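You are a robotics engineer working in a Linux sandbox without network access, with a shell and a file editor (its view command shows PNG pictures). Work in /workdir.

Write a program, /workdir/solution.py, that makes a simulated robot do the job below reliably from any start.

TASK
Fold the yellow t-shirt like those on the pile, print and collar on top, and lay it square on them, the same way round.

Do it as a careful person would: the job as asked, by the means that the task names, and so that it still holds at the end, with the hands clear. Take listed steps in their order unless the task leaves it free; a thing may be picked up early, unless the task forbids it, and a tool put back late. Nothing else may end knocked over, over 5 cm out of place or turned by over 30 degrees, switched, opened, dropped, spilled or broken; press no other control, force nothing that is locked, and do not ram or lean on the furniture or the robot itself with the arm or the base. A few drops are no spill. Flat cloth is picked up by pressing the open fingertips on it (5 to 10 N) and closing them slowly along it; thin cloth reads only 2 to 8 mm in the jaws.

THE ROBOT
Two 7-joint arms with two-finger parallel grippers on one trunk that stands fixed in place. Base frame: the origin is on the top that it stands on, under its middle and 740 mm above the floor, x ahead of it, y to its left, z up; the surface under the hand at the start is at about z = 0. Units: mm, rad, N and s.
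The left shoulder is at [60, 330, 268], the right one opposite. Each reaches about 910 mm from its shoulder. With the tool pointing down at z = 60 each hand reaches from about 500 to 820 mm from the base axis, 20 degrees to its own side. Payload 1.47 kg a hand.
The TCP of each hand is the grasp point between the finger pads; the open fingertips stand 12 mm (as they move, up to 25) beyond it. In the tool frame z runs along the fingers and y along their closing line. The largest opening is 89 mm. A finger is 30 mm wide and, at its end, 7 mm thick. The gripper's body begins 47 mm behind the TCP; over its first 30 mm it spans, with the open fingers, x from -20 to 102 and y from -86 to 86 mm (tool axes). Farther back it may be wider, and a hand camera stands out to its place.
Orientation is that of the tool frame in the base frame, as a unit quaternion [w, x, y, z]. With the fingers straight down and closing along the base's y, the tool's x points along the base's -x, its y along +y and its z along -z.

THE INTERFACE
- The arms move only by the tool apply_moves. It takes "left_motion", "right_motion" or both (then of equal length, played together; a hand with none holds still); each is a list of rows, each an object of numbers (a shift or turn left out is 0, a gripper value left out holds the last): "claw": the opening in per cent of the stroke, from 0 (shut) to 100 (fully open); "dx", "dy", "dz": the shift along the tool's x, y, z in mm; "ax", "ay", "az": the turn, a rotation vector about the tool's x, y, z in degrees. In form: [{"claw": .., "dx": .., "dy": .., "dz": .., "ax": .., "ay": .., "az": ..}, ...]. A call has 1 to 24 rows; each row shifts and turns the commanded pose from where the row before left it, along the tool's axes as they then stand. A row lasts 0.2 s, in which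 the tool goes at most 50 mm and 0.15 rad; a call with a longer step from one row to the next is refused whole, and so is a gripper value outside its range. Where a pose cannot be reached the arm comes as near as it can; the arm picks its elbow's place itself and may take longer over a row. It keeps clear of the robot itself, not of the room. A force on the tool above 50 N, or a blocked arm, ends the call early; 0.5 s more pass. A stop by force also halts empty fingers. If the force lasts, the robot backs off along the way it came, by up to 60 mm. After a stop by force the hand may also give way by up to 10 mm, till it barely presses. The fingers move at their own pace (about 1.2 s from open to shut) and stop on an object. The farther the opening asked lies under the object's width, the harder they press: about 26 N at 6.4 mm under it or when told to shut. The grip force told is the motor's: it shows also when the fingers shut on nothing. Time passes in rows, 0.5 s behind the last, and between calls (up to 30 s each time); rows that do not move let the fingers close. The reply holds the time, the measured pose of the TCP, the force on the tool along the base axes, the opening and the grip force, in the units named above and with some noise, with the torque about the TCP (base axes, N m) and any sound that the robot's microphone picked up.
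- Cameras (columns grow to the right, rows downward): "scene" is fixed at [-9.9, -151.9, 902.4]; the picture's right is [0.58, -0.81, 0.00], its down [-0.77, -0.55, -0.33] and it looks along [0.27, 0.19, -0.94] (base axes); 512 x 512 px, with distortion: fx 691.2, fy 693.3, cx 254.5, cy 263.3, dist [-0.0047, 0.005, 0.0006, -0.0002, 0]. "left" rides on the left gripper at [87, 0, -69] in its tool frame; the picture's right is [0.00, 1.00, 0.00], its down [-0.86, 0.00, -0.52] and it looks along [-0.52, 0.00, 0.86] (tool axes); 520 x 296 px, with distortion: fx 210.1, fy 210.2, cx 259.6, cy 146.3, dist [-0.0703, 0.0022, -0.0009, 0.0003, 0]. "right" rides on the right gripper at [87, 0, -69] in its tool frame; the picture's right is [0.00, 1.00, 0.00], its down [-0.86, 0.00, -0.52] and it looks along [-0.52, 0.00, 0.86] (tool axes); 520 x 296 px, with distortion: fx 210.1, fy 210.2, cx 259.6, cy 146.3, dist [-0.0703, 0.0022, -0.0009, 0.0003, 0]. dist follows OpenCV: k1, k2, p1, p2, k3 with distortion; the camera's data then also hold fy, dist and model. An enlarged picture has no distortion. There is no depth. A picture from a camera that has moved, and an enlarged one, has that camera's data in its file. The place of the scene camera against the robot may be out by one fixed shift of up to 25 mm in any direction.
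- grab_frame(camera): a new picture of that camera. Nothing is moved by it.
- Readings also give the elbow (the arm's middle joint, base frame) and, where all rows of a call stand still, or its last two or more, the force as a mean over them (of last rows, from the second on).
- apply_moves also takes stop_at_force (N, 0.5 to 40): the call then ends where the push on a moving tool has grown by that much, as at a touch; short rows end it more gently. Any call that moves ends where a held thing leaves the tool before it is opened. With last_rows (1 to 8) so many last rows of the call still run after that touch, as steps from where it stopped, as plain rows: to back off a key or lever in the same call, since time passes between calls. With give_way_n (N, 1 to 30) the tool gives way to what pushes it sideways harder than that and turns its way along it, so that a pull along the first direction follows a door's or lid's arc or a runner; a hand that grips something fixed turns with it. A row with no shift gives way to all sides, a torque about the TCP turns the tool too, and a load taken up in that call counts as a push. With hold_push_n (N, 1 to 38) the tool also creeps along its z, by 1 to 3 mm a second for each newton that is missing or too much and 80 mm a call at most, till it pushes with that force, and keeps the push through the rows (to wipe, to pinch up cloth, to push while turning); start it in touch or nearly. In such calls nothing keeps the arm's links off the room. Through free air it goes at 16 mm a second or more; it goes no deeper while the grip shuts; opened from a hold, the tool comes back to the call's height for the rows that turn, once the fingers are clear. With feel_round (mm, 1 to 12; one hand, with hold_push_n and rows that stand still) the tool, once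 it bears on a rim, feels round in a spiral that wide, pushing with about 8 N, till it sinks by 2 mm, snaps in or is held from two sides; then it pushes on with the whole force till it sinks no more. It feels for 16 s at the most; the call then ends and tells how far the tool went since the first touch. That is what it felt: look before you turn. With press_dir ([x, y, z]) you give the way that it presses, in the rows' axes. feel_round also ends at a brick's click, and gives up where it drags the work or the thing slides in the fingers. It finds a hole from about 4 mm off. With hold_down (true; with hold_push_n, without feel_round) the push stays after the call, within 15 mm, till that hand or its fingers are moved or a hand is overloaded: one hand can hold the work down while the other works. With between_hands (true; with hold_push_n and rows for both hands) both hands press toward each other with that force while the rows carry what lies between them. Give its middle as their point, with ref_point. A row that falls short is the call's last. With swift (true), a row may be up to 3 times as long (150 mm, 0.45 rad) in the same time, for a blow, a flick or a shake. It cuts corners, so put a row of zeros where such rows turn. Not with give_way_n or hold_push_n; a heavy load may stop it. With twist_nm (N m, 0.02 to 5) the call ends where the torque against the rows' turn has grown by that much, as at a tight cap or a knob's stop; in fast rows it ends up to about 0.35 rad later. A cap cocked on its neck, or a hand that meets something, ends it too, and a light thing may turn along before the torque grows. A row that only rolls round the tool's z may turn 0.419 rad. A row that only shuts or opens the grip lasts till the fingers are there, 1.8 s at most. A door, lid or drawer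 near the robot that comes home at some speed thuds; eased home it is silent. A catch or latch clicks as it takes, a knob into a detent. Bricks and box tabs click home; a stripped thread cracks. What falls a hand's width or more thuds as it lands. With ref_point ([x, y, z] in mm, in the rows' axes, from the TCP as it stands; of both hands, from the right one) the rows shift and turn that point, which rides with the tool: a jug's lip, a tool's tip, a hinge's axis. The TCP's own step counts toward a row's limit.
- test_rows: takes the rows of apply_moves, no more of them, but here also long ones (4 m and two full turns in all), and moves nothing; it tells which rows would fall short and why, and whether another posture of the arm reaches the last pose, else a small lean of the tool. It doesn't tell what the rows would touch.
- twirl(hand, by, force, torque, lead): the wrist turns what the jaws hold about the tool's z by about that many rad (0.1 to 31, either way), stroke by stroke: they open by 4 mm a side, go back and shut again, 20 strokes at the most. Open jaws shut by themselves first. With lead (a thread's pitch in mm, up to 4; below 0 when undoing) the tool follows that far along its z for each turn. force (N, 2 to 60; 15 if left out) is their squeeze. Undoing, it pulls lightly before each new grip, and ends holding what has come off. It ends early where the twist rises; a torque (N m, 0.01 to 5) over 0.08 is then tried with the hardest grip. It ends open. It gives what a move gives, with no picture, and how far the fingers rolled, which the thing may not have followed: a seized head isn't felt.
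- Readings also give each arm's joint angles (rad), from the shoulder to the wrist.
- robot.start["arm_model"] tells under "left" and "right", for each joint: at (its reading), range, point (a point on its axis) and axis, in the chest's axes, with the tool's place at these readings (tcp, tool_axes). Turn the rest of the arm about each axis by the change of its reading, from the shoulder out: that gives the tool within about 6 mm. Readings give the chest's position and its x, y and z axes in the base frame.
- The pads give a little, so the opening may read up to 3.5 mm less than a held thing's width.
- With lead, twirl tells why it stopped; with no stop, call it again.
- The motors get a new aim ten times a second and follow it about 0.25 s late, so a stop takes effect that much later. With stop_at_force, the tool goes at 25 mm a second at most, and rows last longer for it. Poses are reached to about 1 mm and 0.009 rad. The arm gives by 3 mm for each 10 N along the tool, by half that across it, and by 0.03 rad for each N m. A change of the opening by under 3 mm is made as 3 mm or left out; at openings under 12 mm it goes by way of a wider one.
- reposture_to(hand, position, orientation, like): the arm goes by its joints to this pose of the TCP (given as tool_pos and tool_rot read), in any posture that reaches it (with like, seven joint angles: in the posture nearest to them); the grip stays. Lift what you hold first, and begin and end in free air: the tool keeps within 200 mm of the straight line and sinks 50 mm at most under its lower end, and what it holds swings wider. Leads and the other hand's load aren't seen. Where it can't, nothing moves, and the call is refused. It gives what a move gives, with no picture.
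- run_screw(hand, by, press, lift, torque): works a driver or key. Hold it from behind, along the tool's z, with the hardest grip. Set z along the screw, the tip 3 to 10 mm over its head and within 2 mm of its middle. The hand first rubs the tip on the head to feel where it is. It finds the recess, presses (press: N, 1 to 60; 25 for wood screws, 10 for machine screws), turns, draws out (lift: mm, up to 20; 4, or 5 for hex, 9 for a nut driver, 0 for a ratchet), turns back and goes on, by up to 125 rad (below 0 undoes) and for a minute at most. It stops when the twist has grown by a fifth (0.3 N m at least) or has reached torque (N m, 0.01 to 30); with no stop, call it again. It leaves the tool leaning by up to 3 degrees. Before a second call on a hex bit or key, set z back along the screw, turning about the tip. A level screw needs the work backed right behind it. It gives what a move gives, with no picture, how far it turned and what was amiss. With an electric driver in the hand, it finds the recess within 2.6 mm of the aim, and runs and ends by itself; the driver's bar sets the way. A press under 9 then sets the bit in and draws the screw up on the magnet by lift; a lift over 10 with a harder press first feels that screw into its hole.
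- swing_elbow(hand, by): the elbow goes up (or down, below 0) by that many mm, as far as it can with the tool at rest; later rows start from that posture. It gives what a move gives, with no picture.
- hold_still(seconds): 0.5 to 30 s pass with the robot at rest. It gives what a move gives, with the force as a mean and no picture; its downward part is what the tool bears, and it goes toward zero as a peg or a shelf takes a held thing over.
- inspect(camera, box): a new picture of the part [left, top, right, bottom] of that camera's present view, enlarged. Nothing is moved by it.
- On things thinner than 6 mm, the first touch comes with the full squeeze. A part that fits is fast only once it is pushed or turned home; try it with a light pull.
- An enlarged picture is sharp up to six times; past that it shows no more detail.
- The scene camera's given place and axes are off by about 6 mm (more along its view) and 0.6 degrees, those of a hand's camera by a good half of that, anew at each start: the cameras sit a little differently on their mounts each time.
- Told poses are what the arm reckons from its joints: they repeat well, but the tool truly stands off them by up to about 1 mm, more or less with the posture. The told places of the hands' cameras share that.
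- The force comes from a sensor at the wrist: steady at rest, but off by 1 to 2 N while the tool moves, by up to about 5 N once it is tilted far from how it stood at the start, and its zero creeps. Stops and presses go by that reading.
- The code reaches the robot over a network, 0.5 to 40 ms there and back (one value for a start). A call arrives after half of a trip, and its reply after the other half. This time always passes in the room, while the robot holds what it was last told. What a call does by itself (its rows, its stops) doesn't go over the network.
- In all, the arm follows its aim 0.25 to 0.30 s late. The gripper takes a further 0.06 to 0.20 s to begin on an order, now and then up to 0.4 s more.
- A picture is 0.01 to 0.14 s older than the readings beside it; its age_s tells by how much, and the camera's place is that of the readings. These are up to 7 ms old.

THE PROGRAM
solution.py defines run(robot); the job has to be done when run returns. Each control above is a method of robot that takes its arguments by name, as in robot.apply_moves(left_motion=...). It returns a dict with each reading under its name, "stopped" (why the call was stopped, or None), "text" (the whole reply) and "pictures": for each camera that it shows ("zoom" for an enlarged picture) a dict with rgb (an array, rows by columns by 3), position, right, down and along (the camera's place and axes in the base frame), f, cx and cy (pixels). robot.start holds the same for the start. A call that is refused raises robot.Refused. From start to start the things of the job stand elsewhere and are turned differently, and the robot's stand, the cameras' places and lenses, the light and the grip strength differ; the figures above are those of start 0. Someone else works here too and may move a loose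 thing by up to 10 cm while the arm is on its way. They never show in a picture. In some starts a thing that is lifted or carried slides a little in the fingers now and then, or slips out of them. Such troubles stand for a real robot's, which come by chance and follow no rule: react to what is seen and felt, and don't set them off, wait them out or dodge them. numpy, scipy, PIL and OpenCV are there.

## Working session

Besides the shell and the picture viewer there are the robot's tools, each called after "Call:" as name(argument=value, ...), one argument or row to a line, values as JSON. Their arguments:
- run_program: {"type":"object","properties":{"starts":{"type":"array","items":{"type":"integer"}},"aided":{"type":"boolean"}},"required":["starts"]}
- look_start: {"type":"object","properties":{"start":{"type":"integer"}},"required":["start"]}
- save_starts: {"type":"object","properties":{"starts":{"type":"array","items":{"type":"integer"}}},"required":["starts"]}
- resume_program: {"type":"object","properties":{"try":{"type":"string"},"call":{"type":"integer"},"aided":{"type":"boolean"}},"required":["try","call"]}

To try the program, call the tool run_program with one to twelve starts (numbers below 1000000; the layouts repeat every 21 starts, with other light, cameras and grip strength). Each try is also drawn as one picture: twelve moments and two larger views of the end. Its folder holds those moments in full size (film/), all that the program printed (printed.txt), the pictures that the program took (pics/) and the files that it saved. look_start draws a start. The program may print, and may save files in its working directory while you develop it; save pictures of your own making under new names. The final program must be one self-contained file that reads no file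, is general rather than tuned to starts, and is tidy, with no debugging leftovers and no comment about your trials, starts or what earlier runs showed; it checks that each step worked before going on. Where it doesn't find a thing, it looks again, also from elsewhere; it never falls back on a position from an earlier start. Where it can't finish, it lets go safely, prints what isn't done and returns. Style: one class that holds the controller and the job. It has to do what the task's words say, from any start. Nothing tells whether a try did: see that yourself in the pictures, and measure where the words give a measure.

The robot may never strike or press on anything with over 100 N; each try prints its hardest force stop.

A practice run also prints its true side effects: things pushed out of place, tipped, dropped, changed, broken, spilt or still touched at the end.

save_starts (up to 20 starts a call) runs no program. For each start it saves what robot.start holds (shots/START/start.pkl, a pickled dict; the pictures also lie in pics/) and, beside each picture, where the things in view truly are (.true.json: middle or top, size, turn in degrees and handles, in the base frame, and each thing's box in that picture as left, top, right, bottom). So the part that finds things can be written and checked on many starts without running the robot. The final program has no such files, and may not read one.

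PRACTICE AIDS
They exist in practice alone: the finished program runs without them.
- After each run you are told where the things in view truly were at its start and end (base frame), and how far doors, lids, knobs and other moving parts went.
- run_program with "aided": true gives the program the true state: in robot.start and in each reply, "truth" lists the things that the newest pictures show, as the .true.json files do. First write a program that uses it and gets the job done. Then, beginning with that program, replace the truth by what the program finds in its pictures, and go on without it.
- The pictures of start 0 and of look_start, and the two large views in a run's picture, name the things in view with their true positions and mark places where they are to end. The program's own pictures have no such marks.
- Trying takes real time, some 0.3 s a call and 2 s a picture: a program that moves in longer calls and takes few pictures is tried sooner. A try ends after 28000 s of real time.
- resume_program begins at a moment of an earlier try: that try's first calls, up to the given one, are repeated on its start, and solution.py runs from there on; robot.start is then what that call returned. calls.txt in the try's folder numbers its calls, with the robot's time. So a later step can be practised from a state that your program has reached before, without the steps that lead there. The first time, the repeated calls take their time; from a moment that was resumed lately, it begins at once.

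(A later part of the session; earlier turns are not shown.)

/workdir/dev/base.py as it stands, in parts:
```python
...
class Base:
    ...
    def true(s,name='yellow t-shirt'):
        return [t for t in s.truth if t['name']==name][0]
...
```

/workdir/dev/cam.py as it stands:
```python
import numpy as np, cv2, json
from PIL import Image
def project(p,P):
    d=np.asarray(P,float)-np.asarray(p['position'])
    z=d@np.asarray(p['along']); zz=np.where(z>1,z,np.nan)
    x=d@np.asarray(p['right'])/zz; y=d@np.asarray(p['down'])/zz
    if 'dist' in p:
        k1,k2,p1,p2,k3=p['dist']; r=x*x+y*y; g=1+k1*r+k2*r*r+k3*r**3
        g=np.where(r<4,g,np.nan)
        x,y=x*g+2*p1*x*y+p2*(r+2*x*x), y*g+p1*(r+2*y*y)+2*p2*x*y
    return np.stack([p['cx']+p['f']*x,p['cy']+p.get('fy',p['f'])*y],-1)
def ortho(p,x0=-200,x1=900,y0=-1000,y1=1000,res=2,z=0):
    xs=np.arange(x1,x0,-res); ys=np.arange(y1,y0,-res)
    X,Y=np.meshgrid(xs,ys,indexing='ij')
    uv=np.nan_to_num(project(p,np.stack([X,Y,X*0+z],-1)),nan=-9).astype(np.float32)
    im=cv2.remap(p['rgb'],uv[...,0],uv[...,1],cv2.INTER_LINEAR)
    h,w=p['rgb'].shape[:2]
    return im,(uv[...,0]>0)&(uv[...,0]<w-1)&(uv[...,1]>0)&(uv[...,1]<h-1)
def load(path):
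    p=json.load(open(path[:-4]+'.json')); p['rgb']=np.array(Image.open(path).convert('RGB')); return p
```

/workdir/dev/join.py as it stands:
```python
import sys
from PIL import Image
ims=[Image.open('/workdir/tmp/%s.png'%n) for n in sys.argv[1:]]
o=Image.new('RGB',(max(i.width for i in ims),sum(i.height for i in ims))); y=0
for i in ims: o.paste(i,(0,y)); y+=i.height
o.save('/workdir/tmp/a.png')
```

Call:
resume_program(
  try="031_start4",
  call=130,
  aided=true,
)

```text
start 4: the program ran to its end; ended at 332 s after 53 calls; force stops 0; side effects: none; picture: runs/038_start4/film.png
truly, at the start (base frame, mm): yellow t-shirt middle [306.0, -7.0, 26.0], its own corners (two of the hem, then the upper outer ends) [[288.0, -4.0, 1.0], [331.0, -55.0, 1.0], [358.0, -87.0, 5.0], [229.0, 54.0, 1.0]], the middle of its top edge [326.0, -121.0, 1.0], 24% lying open; folded yellow t-shirt middle [351.0, 310.0, 52.0], turned 89.0 degrees; folded yellow t-shirt middle [344.0, 305.0, 31.0], turned 90.0 degrees; folded yellow t-shirt middle [351.0, 314.0, 10.0], turned 88.0 degrees
truly, at the end (base frame, mm): yellow t-shirt middle [366.0, 303.0, 76.0], its own corners (two of the hem, then the upper outer ends) [[278.0, 282.0, 73.0], [297.0, 351.0, 72.0], [367.0, 369.0, 71.0], [379.0, 260.0, 70.0]], the middle of its top edge [255.0, 308.0, 64.0], 28% lying open; folded yellow t-shirt middle [342.0, 311.0, 31.0], turned 92.0 degrees; folded yellow t-shirt middle [350.0, 317.0, 52.0], turned 91.0 degrees; folded yellow t-shirt middle [350.0, 315.0, 10.0], turned 88.0 degrees
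```

```bash
cd /workdir; grep -E "grip|picks|plan|bring" runs/038*/log.txt; python3 dev/snaps.py 038:s1..2 box=230,510,-320,20 res=0.7 z=15; cp tmp/a.png tmp/b.png; python3 dev/result.py 038; python3 dev/join.py a b
```

```text
[16s t=249 c136]   plan 18/0.34
[16s t=249 c136]   plan 10/0.22
[73s t=260 c141]   grip [3.6, 6.0]
[268s t=276 c149] picks [184.6 -77.  184.6  69. ] 207.76721208108503
[274s t=279 c152]   plan 15/0.05
[275s t=279 c152]   plan 15/0.05
[341s t=293 c157]   grip [4.8, 6.9]
```

View /workdir/tmp/a.png

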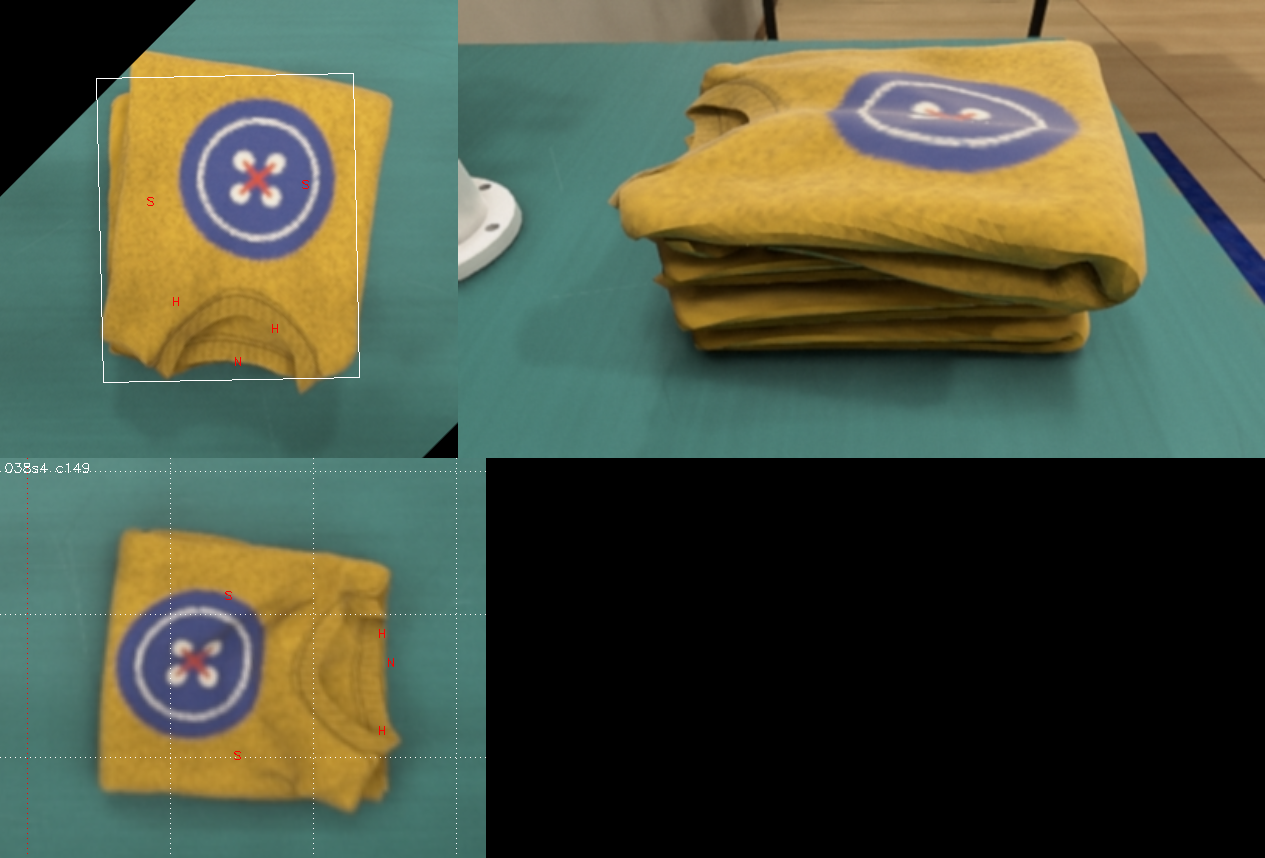

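```bash
cd /workdir; python3 - <<'E'
import json,glob
for s in range(21):
    seen={}
    for f in glob.glob(f'shots/{s}/pics/*.true.json'):
        d=json.load(open(f)); d=d if isinstance(d,list) else d.get('things',d)
        for t in d:
            if isinstance(t,dict): seen[(t['name'],tuple(t.get('middle',t.get('top'))))]=t
    print(s,[(n[:6],[round(v) for v in m],t.get('size')) for (n,m),t in seen.items() if 'fold' not in n or m[2]>45])
E
cat dev/why.py
```

```text
import numpy as np
def why(j,plan,pile,G):
    RADII=G['RADII']; out=[]
    dense=j.subdivide(plan.paths,60); B={}
    for h,poses in dense.items():
        Q,S=j.upright_posture(h,poses); b=B[h]=j.balls(h,Q); st=j.strain(Q,b,S,pile); k=st.argmax()
        out.append(f"{h} strain {st[k]:.2f} at {poses[k].astype(int)} q {Q[k].round(2)} short {S[k]:.0f} rear {(b[k,:,0]-RADII).min():.0f} front {(b[k,:,0]+RADII).max():.0f}")
    if len(B)==2:
        g=np.linalg.norm(B['left'][:,:,None]-B['right'][:,None],axis=-1)-RADII[:,None]-RADII; k=np.unravel_index(g.argmin(),g.shape); out.append(f"gap {g.min():.0f} {list(map(int,k))} {dense['left'][k[0]].astype(int)} {dense['right'][k[0]].astype(int)}")
    return '\n   '.join(out)Traceback (most recent call last):
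  File "<stdin>", line 7, in <module>
TypeError: 'NoneType' object is not iterable
```

```bash
cd /workdir; python3 - <<'E'
import json,glob
for s in range(21):
    seen={}
    for f in glob.glob(f'shots/{s}/pics/*.true.json'):
        d=json.load(open(f)); d=d if isinstance(d,list) else d.get('things',d)
        for t in d:
            m=isinstance(t,dict) and (t.get('middle') or t.get('top'))
            if m: seen[(t['name'],tuple(m))]=t
    print(s,[(n[:6],[round(v) for v in m],t.get('size')) for (n,m),t in seen.items() if 'fold' not in n or m[2]>45])
E
```

```text
0 []
1 []
2 []
3 []
4 []
5 []
6 []
7 []
8 []
9 []
10 []
11 []
12 []
13 []
14 []
15 []
16 []
17 []
18 []
19 []
20 []
```

```bash
cd /workdir; ls shots | head -30 | tr '\n' ' '; ls shots/1 shots/1/pics; cat shots/1/pics/*scene*.true.json | tr -d ' \n' | cut -c1-1200
```

```text
0 1 10 11 12 13 14 15 16 17 18 19 2 20 21 22 3 4 5 6 7 8 9 shots/1:
pics
start.pkl

shots/1/pics:
000_left.json
000_left.png
000_left.true.json
000_right.json
000_right.png
000_right.true.json
000_scene.json
000_scene.png
000_scene.true.json
{"time_s":0.0,"things":[{"name":"yellowt-shirt","centre":[215.0,195.0,26.0],"corners":[[317.0,108.0,7.0],[245.0,306.0,8.0],[102.0,227.0,5.0],[155.0,114.0,31.0]],"top_z":73.0,"own_corners":[[233.0,189.0,1.0],[197.0,245.0,1.0],[174.0,281.0,5.0],[284.0,124.0,1.0]],"lies_open":0.24,"neck":[210.0,310.0,1.0],"box":[165,340,359,484]},{"name":"foldedyellowt-shirt","centre":[204.0,-80.0,52.0],"size":[189.0,229.0,21.0],"yaw":-104.0,"tilt":0,"foot_top_z":[42.0,62.0],"box":[49,207,217,353]},{"name":"foldedyellowt-shirt","centre":[210.0,-82.0,31.0],"size":[189.0,229.0,21.0],"yaw":-103.0,"tilt":0,"foot_top_z":[18.0,43.0],"box":[53,282,220,362]},{"name":"foldedyellowt-shirt","centre":[203.0,-85.0,10.0],"size":[189.0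,229.0,21.0],"yaw":-105.0,"tilt":0,"foot_top_z":[-2.0,22.0],"box":[122,291,221,356]}]}
```

```bash
cd /workdir; wc -l src/*.py dev/*.py; cat src/1_head.py src/2_init.py
```

```text
   155 src/1_head.py
    14 src/2_init.py
   228 src/3_plan.py
   175 src/4_move.py
   253 src/5_see.py
   416 src/6_job.py
   160 dev/base.py
    20 dev/cam.py
    55 dev/devjob.py
     6 dev/ed.py
    21 dev/grid.py
  1241 dev/job.py
     6 dev/join.py
    19 dev/kin.py
    62 dev/lib.py
    18 dev/masks.py
    10 dev/multi.py
    64 dev/offline.py
    19 dev/result.py
    10 dev/shapes.py
    22 dev/sheet.py
    28 dev/snaps.py
    10 dev/why.py
  3012 total
"""Spreads a crumpled t-shirt, folds it with two hands and lays it on the pile.

Lengths are in mm and angles in degrees, but for joint angles (rad). A pose is
[x, y, z, yaw, pitch, roll] of the shut fingertips; at zero angles the fingers
point down and the hand's camera is on the far side.
"""
from collections import namedtuple
from contextlib import suppress
from itertools import product

import cv2
import numpy as np
from scipy import ndimage
from scipy.spatial.transform import Rotation

HANDS = ("left", "right")
SIDE = {"left": 1, "right": -1}
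OTHER = {"left": "right", "right": "left"}

# The arms. The left one counts joints 1, 3, 5 and 7 the other way round.
SHOULDER = {hand: np.array([60.0, 330.0 * SIDE[hand], 268.0]) for hand in HANDS}
SENSE = {"left": np.array([-1, 1, -1, 1, -1, 1, -1]), "right": np.ones(7)}
LINKS = np.array([[0, 0, 0], [0, 0, 0], [52.5, 0, 293], [-77.5, 0, 342.5],
                  [0, 0, 0], [-76, 0, 0], [0, 0, 247]])
FLANGE = np.diag([-1.0, -1.0, 1.0])
JOINT_LOW = np.array([-2.5, -1.7, -2.5, 0.9, -2.0, 0.35, -2.8])
JOINT_HIGH = np.array([2.5, 1.8, 2.5, 2.9, 2.0, 2.5, 2.8])
JOINT_MIDDLE = (JOINT_LOW + JOINT_HIGH) / 2
FINGER, STROKE = 25.0, 89.0
UP = np.eye(6)[2]

# Balls that cover an arm: link, centre in that link's axes, radius.
BALLS = np.array([
    [2, 0, 0, 0, 78], [2, 0, 0, 110, 60], [2, 10, 0, 205, 58], [3, 0, 0, 0, 62],
    [3, -60, 0, 85, 55], [3, -77, 0, 170, 48], [3, -77, 0, 255, 50], [5, 0, 0, 0, 55],
    [6, 0, 0, 0, 50], [6, 0, 0, 65, 46], [6, 0, 20, 130, 42], [6, 0, -20, 130, 42],
    [6, 0, 42, 188, 24], [6, 0, -42, 188, 24], [6, -50, 0, 140, 24], [6, -85, 0, 175, 26]])
RADII = BALLS[:, 4].astype(np.float32)
WRIST = 7

# Upright things on the table (x, y, radius, height) and how far the arms may swing.
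COLUMNS = np.array([[60, 330, 64, 200], [60, -330, 64, 200], [5, 0, 52, 260], [-25, 0, 22, 900]])
REAR_LIMIT, FRONT_LIMIT, SIDE_ROOM, TABLE_DEPTH = -150.0, 665.0, 250.0, 730.0

# The tool orientations among which a path is chosen.
YAWS = np.arange(-180, 181, 15.0)
PITCHES = np.arange(-60, 61, 12.0)
ROLLS = np.arange(-36, 37, 12.0)

# A plan is begun only with a strain under the first; a move is given up at the second.
BEARABLE, TOO_MUCH = 0.6, 1.3

# The grid on which pictures are laid flat.
CELL = 2.0
ORIGIN = np.array([0.0, -960.0])
GRID = (360, 1060)

# The shirt: its length, the width of its body, and the cloth that a fold's bend takes up.
SHIRT_LENGTH, SHIRT_WIDTH = 425.0, 318.0
SIDE_BEND, MIDDLE_BEND = 18.0, 30.0

# Jaws that read less than this hold no cloth.
THINNEST = 1.4

# Where along the folded strip its edges are measured.
ROWS = np.arange(30.0, 390.0, 10.0)

# A point of a route: the fingertips' place, the heading of the closing line and
# the horizontal direction of the fingers, each with its weight. A firm closing
# line (1 or more) is also kept level.
Way = namedtuple("Way", "tip jaws firm lean bias", defaults=(0.0, 0.0, (0.0, 0.0), 1.0))
Plan = namedtuple("Plan", "cost strain paths")
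Pile = namedtuple("Pile", "centre collar length width top")
Cloth = namedtuple("Cloth", "points outline printed")
Lie = namedtuple("Lie", "origin axis")


class Mishap(Exception):
    """A step did not work out."""


def unit(angle):
    return np.array([np.cos(np.radians(angle)), np.sin(np.radians(angle))])


def heading(vector):
    vector = np.asarray(vector)
    return np.degrees(np.arctan2(vector[..., 1], vector[..., 0]))


def wrap(angle, span=360.0):
    return (angle + span / 2) % span - span / 2


def length(vector):
    return np.sqrt(np.sum(np.square(vector), axis=-1))


def direction(vector):
    return vector / (length(vector)[..., None] + 1e-9)


def across(vector):
    return np.array([-vector[1], vector[0]])


def above(point, z):
    return np.array([point[0], point[1], z], float)


def excess(amount):
    return np.square(np.maximum(amount, 0))


def spin(axis, angle):
    """Rotation matrices about one coordinate axis; angle in rad."""
    first, second = (axis + 1) % 3, (axis + 2) % 3
    matrix = np.zeros(np.shape(angle) + (3, 3))
    matrix[..., axis, axis] = 1
    matrix[..., first, first] = matrix[..., second, second] = np.cos(angle)
    matrix[..., second, first] = np.sin(angle)
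    matrix[..., first, second] = -matrix[..., second, first]
    return matrix


def tool_frame(pose):
    """The TCP and the tool's axes of a pose."""
    yaw, pitch, roll = np.moveaxis(np.radians(pose[..., 3:]), -1, 0)
    axes = spin(2, yaw) @ spin(1, pitch) @ spin(0, roll + np.pi)
    return pose[..., :3] - FINGER * axes[..., 2], axes


def local(lie, points):
    """Points as seen from the middle of the hem: toward the collar, and to the left of that."""
    return (points - lie.origin) @ np.array([lie.axis, across(lie.axis)]).T


def placed(lie, along, aside):
    return lie.origin + along * lie.axis + aside * across(lie.axis)


def pile_lie(pile):
    return Lie(pile.centre, unit(pile.collar))


def pile_corners(pile, margin=0.0):
    return np.array([placed(pile_lie(pile), a * (pile.length / 2 + margin), b * (pile.width / 2 + margin))
                     for a, b in ((1, 1), (1, -1), (-1, -1), (-1, 1))])


def pile_distance(pile, points):
    """How far points lie outside the pile's outline."""
    return length(np.maximum(abs(local(pile_lie(pile), points)) - [pile.length / 2, pile.width / 2], 0))


class ShirtFolder:
    """The controller of both arms, and the job."""

    def __init__(self, robot):
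        self.robot = robot
        self.now = robot.hold_still(seconds=0.5)
        self.aim = {hand: self.measured(hand) for hand in HANDS}
        self.cells = ORIGIN + CELL * np.moveaxis(np.indices(GRID), 0, -1)
        self.far, self.ends = 600.0, (-400.0, 600.0)
        self.pile = None
        self.home = None
        self.spot = np.array([330.0, 0.0])
        self.holding = set()
```

```bash
cd /workdir; cat src/3_plan.py src/4_move.py
```

```text
    # ------------------------------------------------------------------ kinematics

    @staticmethod
    def chain(hand, joints):
        """The place and the axes of each link, and the TCP."""
        axes, place = np.eye(3), SHOULDER[hand] + np.zeros(joints.shape[:-1] + (3,))
        places, turns = [], []
        for index, link in enumerate(LINKS):
            axes = axes @ spin(2 - index % 2, joints[..., index])
            places.append(place)
            turns.append(axes)
            place = place + axes @ link
        return places, turns, place

    def balls(self, hand, joints):
        places, turns, _ = self.chain(hand, joints)
        return np.stack([places[link] + turns[link] @ np.array(centre, float)
                         for link, *centre, _ in BALLS], axis=-2).astype(np.float32)

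    @staticmethod
    def upright_posture(hand, pose):
        """Joint angles with the elbow straight up, and how far the wrist falls short."""
        tcp, axes = tool_frame(pose)
        along = axes[..., 2]
        hub = tcp - LINKS[6, 2] * along - SHOULDER[hand]
        upper, fore = length(LINKS[2]), length(LINKS[3])
        upper_kink, fore_kink = np.arctan2(LINKS[2:4, 0], LINKS[2:4, 2])
        forearm, wrist = hub * [1, 1, 0], hub
        for _ in range(5):
            before = wrist
            wrist = hub + LINKS[5, 0] * direction(forearm - along * np.sum(forearm * along, -1)[..., None])
            span = length(wrist)
            swing = np.arctan2(wrist[..., 1], wrist[..., 0])
            bend = np.arccos(np.clip((span ** 2 - upper ** 2 - fore ** 2) / (2 * upper * fore), -1, 1))
            rise = np.arccos(np.clip((upper ** 2 + span ** 2 - fore ** 2) / (2 * upper * span), -1, 1))
            shoulder = np.arctan2(length(wrist[..., :2]), wrist[..., 2]) - rise - upper_kink
            elbow = bend + upper_kink - fore_kink
            frame = spin(2, swing) @ spin(1, shoulder + elbow)
            forearm = frame[..., 2]
        rest = np.swapaxes(frame, -1, -2) @ axes @ FLANGE
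        twist = swing - np.radians(pose[..., 3])
        twist = twist + wrap(np.arctan2(rest[..., 2, 1], -rest[..., 2, 0]) - twist, 2 * np.pi)
        joints = np.stack([swing, shoulder, 0 * swing, elbow, np.arctan2(rest[..., 1, 2], rest[..., 0, 2]),
                           np.arccos(np.clip(rest[..., 2, 2], -1, 1)), twist], axis=-1)
        return joints, np.maximum(span - upper - fore, 0) + length(wrist - before)

    def track(self, hand, joints, poses):
        """The joint angles through which the arm's own controller follows poses."""
        states = []
        for tcp, axes in zip(*tool_frame(poses)):
            for _ in range(2):
                places, turns, now = self.chain(hand, joints)
                miss = axes @ FLANGE @ turns[6].T
                miss = np.r_[(tcp - now) / 300, (miss - miss.T)[[2, 0, 1], [1, 2, 0]] / 2]
                pins = np.array([turn[:, 2 - index % 2] for index, turn in enumerate(turns)])
                rates = np.hstack([np.cross(pins, now - places) / 300, pins])
                step = rates @ np.linalg.solve(rates.T @ rates + 1e-4 * np.eye(6), miss)
                joints = joints + np.clip(step, -0.3, 0.3)
            states.append(joints)
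        return np.array(states)

    # -------------------------------------------------------------------- planning

    def strain(self, joints, balls, short, pile):
        """Zero well inside all limits, about one at a joint's end or at a touch."""
        x, y, z = np.moveaxis(balls, -1, 0)
        gaps = [x - min(REAR_LIMIT, self.far - TABLE_DEPTH), FRONT_LIMIT - x, z + 8,
                y - self.ends[0] + SIDE_ROOM, self.ends[1] + SIDE_ROOM - y]
        for *place, radius, height in COLUMNS:
            aside = np.maximum(np.hypot(x - place[0], y - place[1]) - radius, 0)
            gaps.append(np.hypot(aside, np.maximum(z - height, 0)))
            gaps[-1][..., :2] = 1e3
        if pile is not None:
            gaps.append(np.hypot(pile_distance(pile, balls[..., :2]), np.maximum(z - pile.top, 0)) + 8)
        room = excess(1 - (np.min(gaps, axis=0) - RADII) / 25).max(-1)
        own = self.clash(balls[..., WRIST:, :], RADII[WRIST:], balls[..., :2, :], RADII[:2] - 20)
        ends = excess(np.maximum(JOINT_LOW - joints, joints - JOINT_HIGH) / 0.25).sum(-1)
        return room + own + ends + excess(short / 6)

    @staticmethod
    def clash(balls, radii, others, other_radii):
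        squares = (np.sum(balls ** 2, -1)[..., None] + np.sum(others ** 2, -1)[..., None, :]
                   - 2 * balls @ np.swapaxes(others, -1, -2))
        gaps = np.sqrt(np.maximum(squares, 0)) - radii[:, None] - other_radii
        return excess(1 - gaps.min(axis=(-1, -2)) / 30)

    def options(self, hand, route, pile):
        """All orientations at each point of a route, with their costs and the arm's balls."""
        poses, costs = [], []
        for way in route:
            outward = heading(way.tip - SHOULDER[hand])
            yaws = outward + wrap(way.jaws - outward, 15) + YAWS
            angles = np.stack(np.meshgrid(yaws, PITCHES, ROLLS, indexing="ij"), axis=-1)
            pose = np.concatenate([np.broadcast_to(way.tip, angles.shape), angles], axis=-1)
            cost = 12 * way.firm * np.cos(np.radians(angles[..., 0] - way.jaws)) ** 2
            cost += 3 * way.bias * length(tool_frame(pose)[1][..., :2, 2] - way.lean) ** 2
            if way.firm >= 1:
                cost += 1e3 * (angles[..., 2] != 0) + 3 * excess((abs(angles[..., 1]) - 24) / 12)
            poses.append(pose)
            costs.append(cost)
        poses = np.array(poses)
        joints, short = self.upright_posture(hand, poses)
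        balls = self.balls(hand, joints)
        return poses, np.array(costs) + 10 * self.strain(joints, balls, short, pile), balls

    @staticmethod
    def cheapest(poses, costs):
        """The cheapest sequence of orientations: its cost and its indices."""
        def turning(step, axis):
            before, after = (np.moveaxis(poses[k, ..., 3 + axis], axis, 0)[:, 0, 0] for k in (step - 1, step))
            way = length(poses[step, 0, 0, 0, :3] - poses[step - 1, 0, 0, 0, :3])
            return (after[:, None] - before) ** 2 * (0.02, 0.05, 0.05)[axis] / (way + 30)

        totals = [costs[0]]
        for step in range(1, len(poses)):
            total = totals[-1]
            for axis in range(3):
                total = (np.moveaxis(total, axis, -1)[..., None, :] + turning(step, axis)).min(-1)
                total = np.moveaxis(total, -1, axis)
            totals.append(total + costs[step])
        picks = [np.unravel_index(totals[-1].argmin(), totals[-1].shape)]
        for step in range(len(poses) - 1, 0, -1):
            total = totals[step - 1] + sum(np.ix_(*[turning(step, axis)[picks[0][axis]] for axis in range(3)]))
            picks.insert(0, np.unravel_index(total.argmin(), total.shape))
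        return totals[-1].min(), (np.arange(len(poses)), *np.transpose(picks))

    @staticmethod
    def subdivide(paths, pace):
        """Cuts paths of equal length into steps that one row can make."""
        poses = np.array(list(paths.values()))
        parts = [poses[:, :1]]
        for start, end in zip(np.moveaxis(poses[:, :-1], 1, 0), np.moveaxis(poses[:, 1:], 1, 0)):
            change = end - start
            turn = np.hypot(abs(change[:, 3]) + abs(change[:, 5]) * 0.9, change[:, 4]).max()
            turn = max(turn, np.hypot(change[:, 3], abs(change[:, 4]) + abs(change[:, 5])).max())
            count = int(max(length(change[:, :3]).max() / pace, turn / 8.0, 0.01) + 0.999)
            parts.append(start[:, None] + change[:, None] * np.arange(1, count + 1)[:, None] / count)
        return dict(zip(paths, np.concatenate(parts, axis=1)))

    @staticmethod
    def part_way(start, end, share):
        return end._replace(tip=start.tip + share * (end.tip - start.tip), firm=min(start.firm, end.firm),
                            jaws=start.jaws + share * wrap(end.jaws - start.jaws, 180))

    def plan(self, stages, pile):
        """Chooses the orientations for stages, each a list of points {hand: Way}.

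        An arm that has no part in them is taken to rest.
        """
        points, cuts = [], []
        for stage in stages:
            for point in stage:
                last = points[-1] if points else point
                count = int(max(length(point[hand].tip - last[hand].tip) for hand in point) / 125) + 1
                points += [{hand: self.part_way(last[hand], way, step / count) for hand, way in point.items()}
                           for step in range(1, count)] + [point]
            cuts.append(len(points))
        hands = list(points[0])
        options = {hand: self.options(hand, [point[hand] for point in points], pile) for hand in hands}
        taken = {hand: self.balls(hand, self.upright_posture(hand, self.rest_pose(hand))[0])[None]
                 for hand in HANDS}
        paths, cost = {}, {}
        for hand in hands * len(hands):
            poses, costs, balls = options[hand]
            costs = costs.copy()
            if OTHER[hand] in paths or len(hands) == 1:
                others = np.broadcast_to(taken[OTHER[hand]], (len(poses), len(BALLS), 3))
                for here, mine, other in zip(costs, balls, others):
                    likely = here < here.min() + 15
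                    here[~likely] += 100
                    here[likely] += 10 * self.clash(mine[likely], RADII, other, RADII)
            cost[hand], picks = self.cheapest(poses, costs)
            paths[hand], taken[hand] = poses[picks], balls[picks]
        strain = 0.0
        for hand, poses in self.subdivide(paths, 50).items():
            joints, short = self.upright_posture(hand, poses)
            taken[hand] = self.balls(hand, joints)
            strain = np.maximum(strain, self.strain(joints, taken[hand], short, pile))
        strain = np.maximum(strain, self.clash(taken["left"], RADII, taken["right"], RADII)).max()
        parts = [{hand: path[start:end] for hand, path in paths.items()} for start, end in zip([0] + cuts, cuts)]
        return Plan(sum(cost.values()) + 10 * strain, strain, parts)

    def best_plan(self, choices, pile):
        """The first easy plan among the choices, else the cheapest bearable one."""
        plans = []
        for stages in choices:
            plans.append(self.plan(stages, pile))
            if plans[-1].strain < 0.2 and plans[-1].cost < 10:
                break
        plans = [plan for plan in plans if plan.strain < BEARABLE]
        if not plans:
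            raise Mishap("the arms cannot reach")
        return min(plans, key=lambda plan: plan.cost).paths

    @staticmethod
    def rest_pose(hand):
        return np.array([400.0, 440.0 * SIDE[hand], 260.0, 0.0, 0.0, 0.0])

    @staticmethod
    def pair(centre, z, line, span, jaws=(90, 90), firm=0.1, lean=(0.0, 0.0), bias=1.0):
        """Both hands on a level line, which heads from the right one to the left one."""
        return {hand: Way(above(centre + SIDE[hand] * span / 2 * unit(line), z), line + turn, firm, lean, bias)
                for hand, turn in zip(HANDS, jaws)}

    def wheel(self, centres, z, lines, span, jaws):
        """Both hands going from one centre to another while their line turns."""
        count = int(max(abs(lines[1] - lines[0]) / 30, length(centres[1] - centres[0]) / 125)) + 2
        return [self.pair(centre, z, line, span, jaws)
                for centre, line in zip(np.linspace(*centres, count), np.linspace(*lines, count))]

    @staticmethod
    def approach(spots, z=0.0):
        """The two points of a pinch: a hover and the spots {hand: (place, closing line)}."""
        middle = np.mean([place for place, _ in spots.values()], axis=0)
        hover = {hand: Way(above(place + direction(place - middle) * max(125 - length(place - middle), 0), z + 110),
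                           jaws, 0.3) for hand, (place, jaws) in spots.items()}
        return [hover, {hand: Way(above(place, z), jaws, 1.0) for hand, (place, jaws) in spots.items()}]

    @staticmethod
    def leaving(point, away=(0.0, 0.0), rise=35.0):
        """The two points by which opened fingers draw up and off the cloth."""
        return [{hand: way._replace(tip=way.tip + above(away, rise)) for hand, way in point.items()},
                {hand: Way(way.tip + above(away, 100), way.jaws, bias=0.3) for hand, way in point.items()}]

    @staticmethod
    def shifted(paths, shifts):
        return {hand: path + np.r_[shifts[hand], 0, 0, 0, 0] for hand, path in paths.items()}

    # ---------------------------------------------------------------------- moving

    def measured(self, hand, yaw_near=0.0):
        w, *vector = self.now[hand + "_tool_rot"]
        turn = Rotation.from_quat([*vector, w])
        yaw, pitch, roll = turn.as_euler("ZYX", degrees=True)
        tip = np.array(self.now[hand + "_tool_pos"]) + turn.apply([0, 0, FINGER])
        return np.array([*tip, yaw_near + wrap(yaw - yaw_near), pitch, wrap(roll - 180)])

    def joints(self, hand):
        return np.array(self.now[hand + "_joint angles"]) * SENSE[hand]

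    def command(self, name, **arguments):
        try:
            self.now = getattr(self.robot, name)(**arguments)
        except self.robot.Refused as refusal:
            raise Mishap(f"{name} was refused: {refusal}") from refusal

    def play(self, paths, **options):
        """One call of rows, from each path's first pose to its last."""
        motions = {}
        for hand, poses in paths.items():
            tcp, axes = tool_frame(poses)
            back = np.swapaxes(axes[:-1], -1, -2)
            shifts = (back @ np.diff(tcp, axis=0)[..., None])[..., 0]
            turns = Rotation.from_matrix(back @ axes[1:]).as_rotvec(degrees=True)
            motions[hand + "_motion"] = [dict(zip(("dx", "dy", "dz", "ax", "ay", "az"), row))
                                         for row in np.hstack([shifts, turns]).tolist()]
        self.command("apply_moves", **motions, **options)
        missed = False
        for hand, poses in paths.items():
            reached = self.measured(hand, poses[-1, 3])
            off = length(reached[:3] - poses[-1, :3]) > 20
            self.aim[hand] = reached if off or self.now["stopped"] else poses[-1]
            missed |= off
        if (self.now["stopped"] or missed) and "stop_at_force" not in options:
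            raise Mishap(self.now["stopped"] or "a hand fell short")

    def foresee(self, paths):
        """How many of the poses the arms can follow before an elbow is due to be raised, whose, and the strains."""
        joints = {hand: self.joints(hand)[None] for hand in HANDS}
        for hand, poses in paths.items():
            joints[hand] = self.track(hand, self.joints(hand), poses)
        balls = {hand: self.balls(hand, joints[hand]) for hand in HANDS}
        count, bent, strains = min(len(next(iter(paths.values()))) - 1, 24), None, 0.0
        for hand, poses in paths.items():
            upright = self.upright_posture(hand, poses)[0]
            ideal = self.balls(hand, upright)
            strain, least = (self.strain(state, mine, 0, None) + self.clash(mine, RADII, balls[OTHER[hand]], RADII)
                             for state, mine in ((joints[hand], balls[hand]), (upright, ideal)))
            worse = (strain > least + 0.3) | (abs(joints[hand][:, 2]) > 1.2)
            drifted = length(self.chain(hand, (joints[hand] + upright) / 2)[2] - tool_frame(poses)[0]) > 14
            due = (worse | drifted & (worse.any() | (poses[:, 2] > 150)))[1:count + 1]
            if due.any():
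                count, bent = int(due.argmax()), hand
            strains = np.maximum(strains, strain)
        return count, bent, strains

    def raise_elbow(self, hand):
        """Puts a drifted elbow straight up again, if there is room for the swing."""
        swing = self.balls(hand, np.linspace(self.joints(hand), self.upright_posture(hand, self.aim[hand])[0], 8))
        if self.strain(JOINT_MIDDLE, swing, 0, None).max() < 1:
            with suppress(Mishap):
                self.reposture(hand, self.aim[hand])

    def settle(self, seconds):
        """Readies the arms for laying, and lets the hanging cloth come to rest."""
        for hand in HANDS:
            if abs(self.joints(hand)[2]) > 0.3:
                self.raise_elbow(hand)
        self.command("hold_still", seconds=seconds)

    def glide(self, paths, pace=45.0, **options):
        """Moves the hands together through poses, raising an elbow again where it has drifted."""
        for hand, path in paths.items():
            self.aim[hand] = self.aim[hand] + [0, 0, 0, 360 * round((path[0][3] - self.aim[hand][3]) / 360), 0, 0]
        paths = self.subdivide({hand: np.vstack([self.aim[hand], path]) for hand, path in paths.items()}, pace)
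        done, raised = 0, set()
        while done < len(next(iter(paths.values()))) - 1:
            count, bent, strains = self.foresee({hand: path[done:] for hand, path in paths.items()})
            if not count and (bent in raised or abs(self.joints(bent)[2]) < 0.1):
                count, bent = min(len(strains) - 1, 3), None
            if strains[:count + 1].max() > max(TOO_MUCH, strains[0] + 0.05):
                raise Mishap("an arm has no room")
            if not count:
                self.raise_elbow(bent)
                raised.add(bent)
                continue
            self.play({hand: path[done:done + count + 1] for hand, path in paths.items()}, **options)
            if self.now["stopped"]:
                return
            done, raised = done + count, set()

    def set_claws(self, hands, claw):
        hands = [hand for hand in hands if abs(self.now[hand + "_opening"] - STROKE * claw / 100) > 4]
        if hands:
            self.command("apply_moves", **{hand + "_motion": [{"claw": float(claw)}] for hand in hands})

    def reposture(self, hand, pose):
        """Takes a hand to a pose by its joints, with the elbow straight up."""
        tcp, axes = tool_frame(pose)
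        *vector, w = Rotation.from_matrix(axes).as_quat().tolist()
        self.command("reposture_to", hand=hand, position=tcp.tolist(), orientation=[w, *vector],
                     like=(self.upright_posture(hand, pose)[0] * SENSE[hand]).tolist())
        self.aim[hand] = self.measured(hand, pose[3])
        if self.now["stopped"]:
            raise Mishap(self.now["stopped"])

    def travel(self, hand, pose):
        """Takes an empty hand to a pose, by way of its rest if something is in the way."""
        if length(self.aim[hand][:3] - pose[:3]) < 2 and length(wrap(self.aim[hand][3:] - pose[3:])) < 2:
            return
        rest = self.rest_pose(hand)
        way = self.balls(hand, np.linspace(self.joints(hand), self.upright_posture(hand, pose)[0], 12))
        strain = self.strain(JOINT_MIDDLE, way, 0, self.pile)
        if strain.max() > max(strain[0], strain[-1]) + 0.3 and not np.allclose(pose, rest):
            self.reposture(hand, rest)
        self.reposture(hand, pose)

    def rest(self, hands=HANDS):
        for hand in sorted(hands, key=lambda hand: -SIDE[hand] * self.aim[hand][1]):
            self.travel(hand, self.rest_pose(hand))

    def hover(self, paths, claw):
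        """Takes the hands to the first poses of their paths; a hand without one rests."""
        order = sorted(paths, key=lambda hand: length(self.aim[hand][:3] - self.rest_pose(hand)[:3]) < 10)
        self.rest([OTHER[order[0]]])
        for hand in order:
            self.travel(hand, paths[hand][0])
        self.set_claws(paths, claw)

    def pinch(self, paths, claw=45, pinned=None, depth=0.0):
        """Presses the open fingertips on the cloth at the paths' ends and shuts them.

        The finger on the side that pinned points to stays in its place, so that the cloth does too.
        On cloth of some depth the hand tilts, so that the other finger scrapes up the lowest layer.
        """
        self.hover(paths, claw)
        signs = {hand: 0 if pinned is None else np.sign(tool_frame(path[-1])[1][:2, 1] @ pinned)
                 for hand, path in paths.items()}
        slope = depth / 24
        self.glide({hand: path[-1] + np.outer([45, 9 + 2 * depth + 15 * abs(np.sin(np.radians(path[-1, 4])))], UP)
                    - [0, 0, 0, 0, 0, signs[hand] * np.degrees(slope)] for hand, path in paths.items()})
        claws = np.array([claw, claw, 0] if pinned is None else [claw, *np.linspace(claw, 15, 5), 0], float)
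        steps = -np.diff(claws, prepend=claw) * STROKE / 100
        rows = list(zip(claws.tolist(), (steps / 2).tolist(), (0.6 * slope * steps * (claws > 20)).tolist()))
        motions = {hand + "_motion": [{"claw": now, "dy": float(sign * dy), "dz": dz} for now, dy, dz in rows]
                   for hand, sign in signs.items()}
        self.command("apply_moves", **motions, hold_push_n=7.0)
        for hand in paths:
            self.aim[hand] = self.measured(hand, self.aim[hand][3]) - 3.5 * UP
        self.holding = set(paths)
        if any(self.now[hand + "_opening"] < THINNEST for hand in paths):
            self.release()
            raise Mishap("the fingers missed the cloth")

    def release(self, retreat=None, claw=40):
        """Opens the fingers and draws them off the cloth, straight up if no way is given."""
        hands, self.holding = sorted(self.holding), set()
        self.command("apply_moves", **{hand + "_motion": [{"claw": float(claw)}] * 3 for hand in hands})
        with suppress(Mishap):
            self.glide(retreat or {hand: [self.aim[hand] + 80 * UP] for hand in hands})

    def recover(self):
        """Sets down whatever the hands still hold, over the free part of the table."""
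        if not self.holding:
            return
        tips = np.array([self.aim[hand][:3] for hand in self.holding])
        with suppress(Mishap):
            if tips[:, 2].min() > 120:
                shift = np.r_[self.work_centre() - tips[:, :2].mean(0), 0, 0, 0, 0]
                drop = UP * (tips[:, 2].min() - 60)
                self.glide({hand: self.aim[hand] + np.array([shift, shift - drop]) for hand in self.holding})
        self.release()
```

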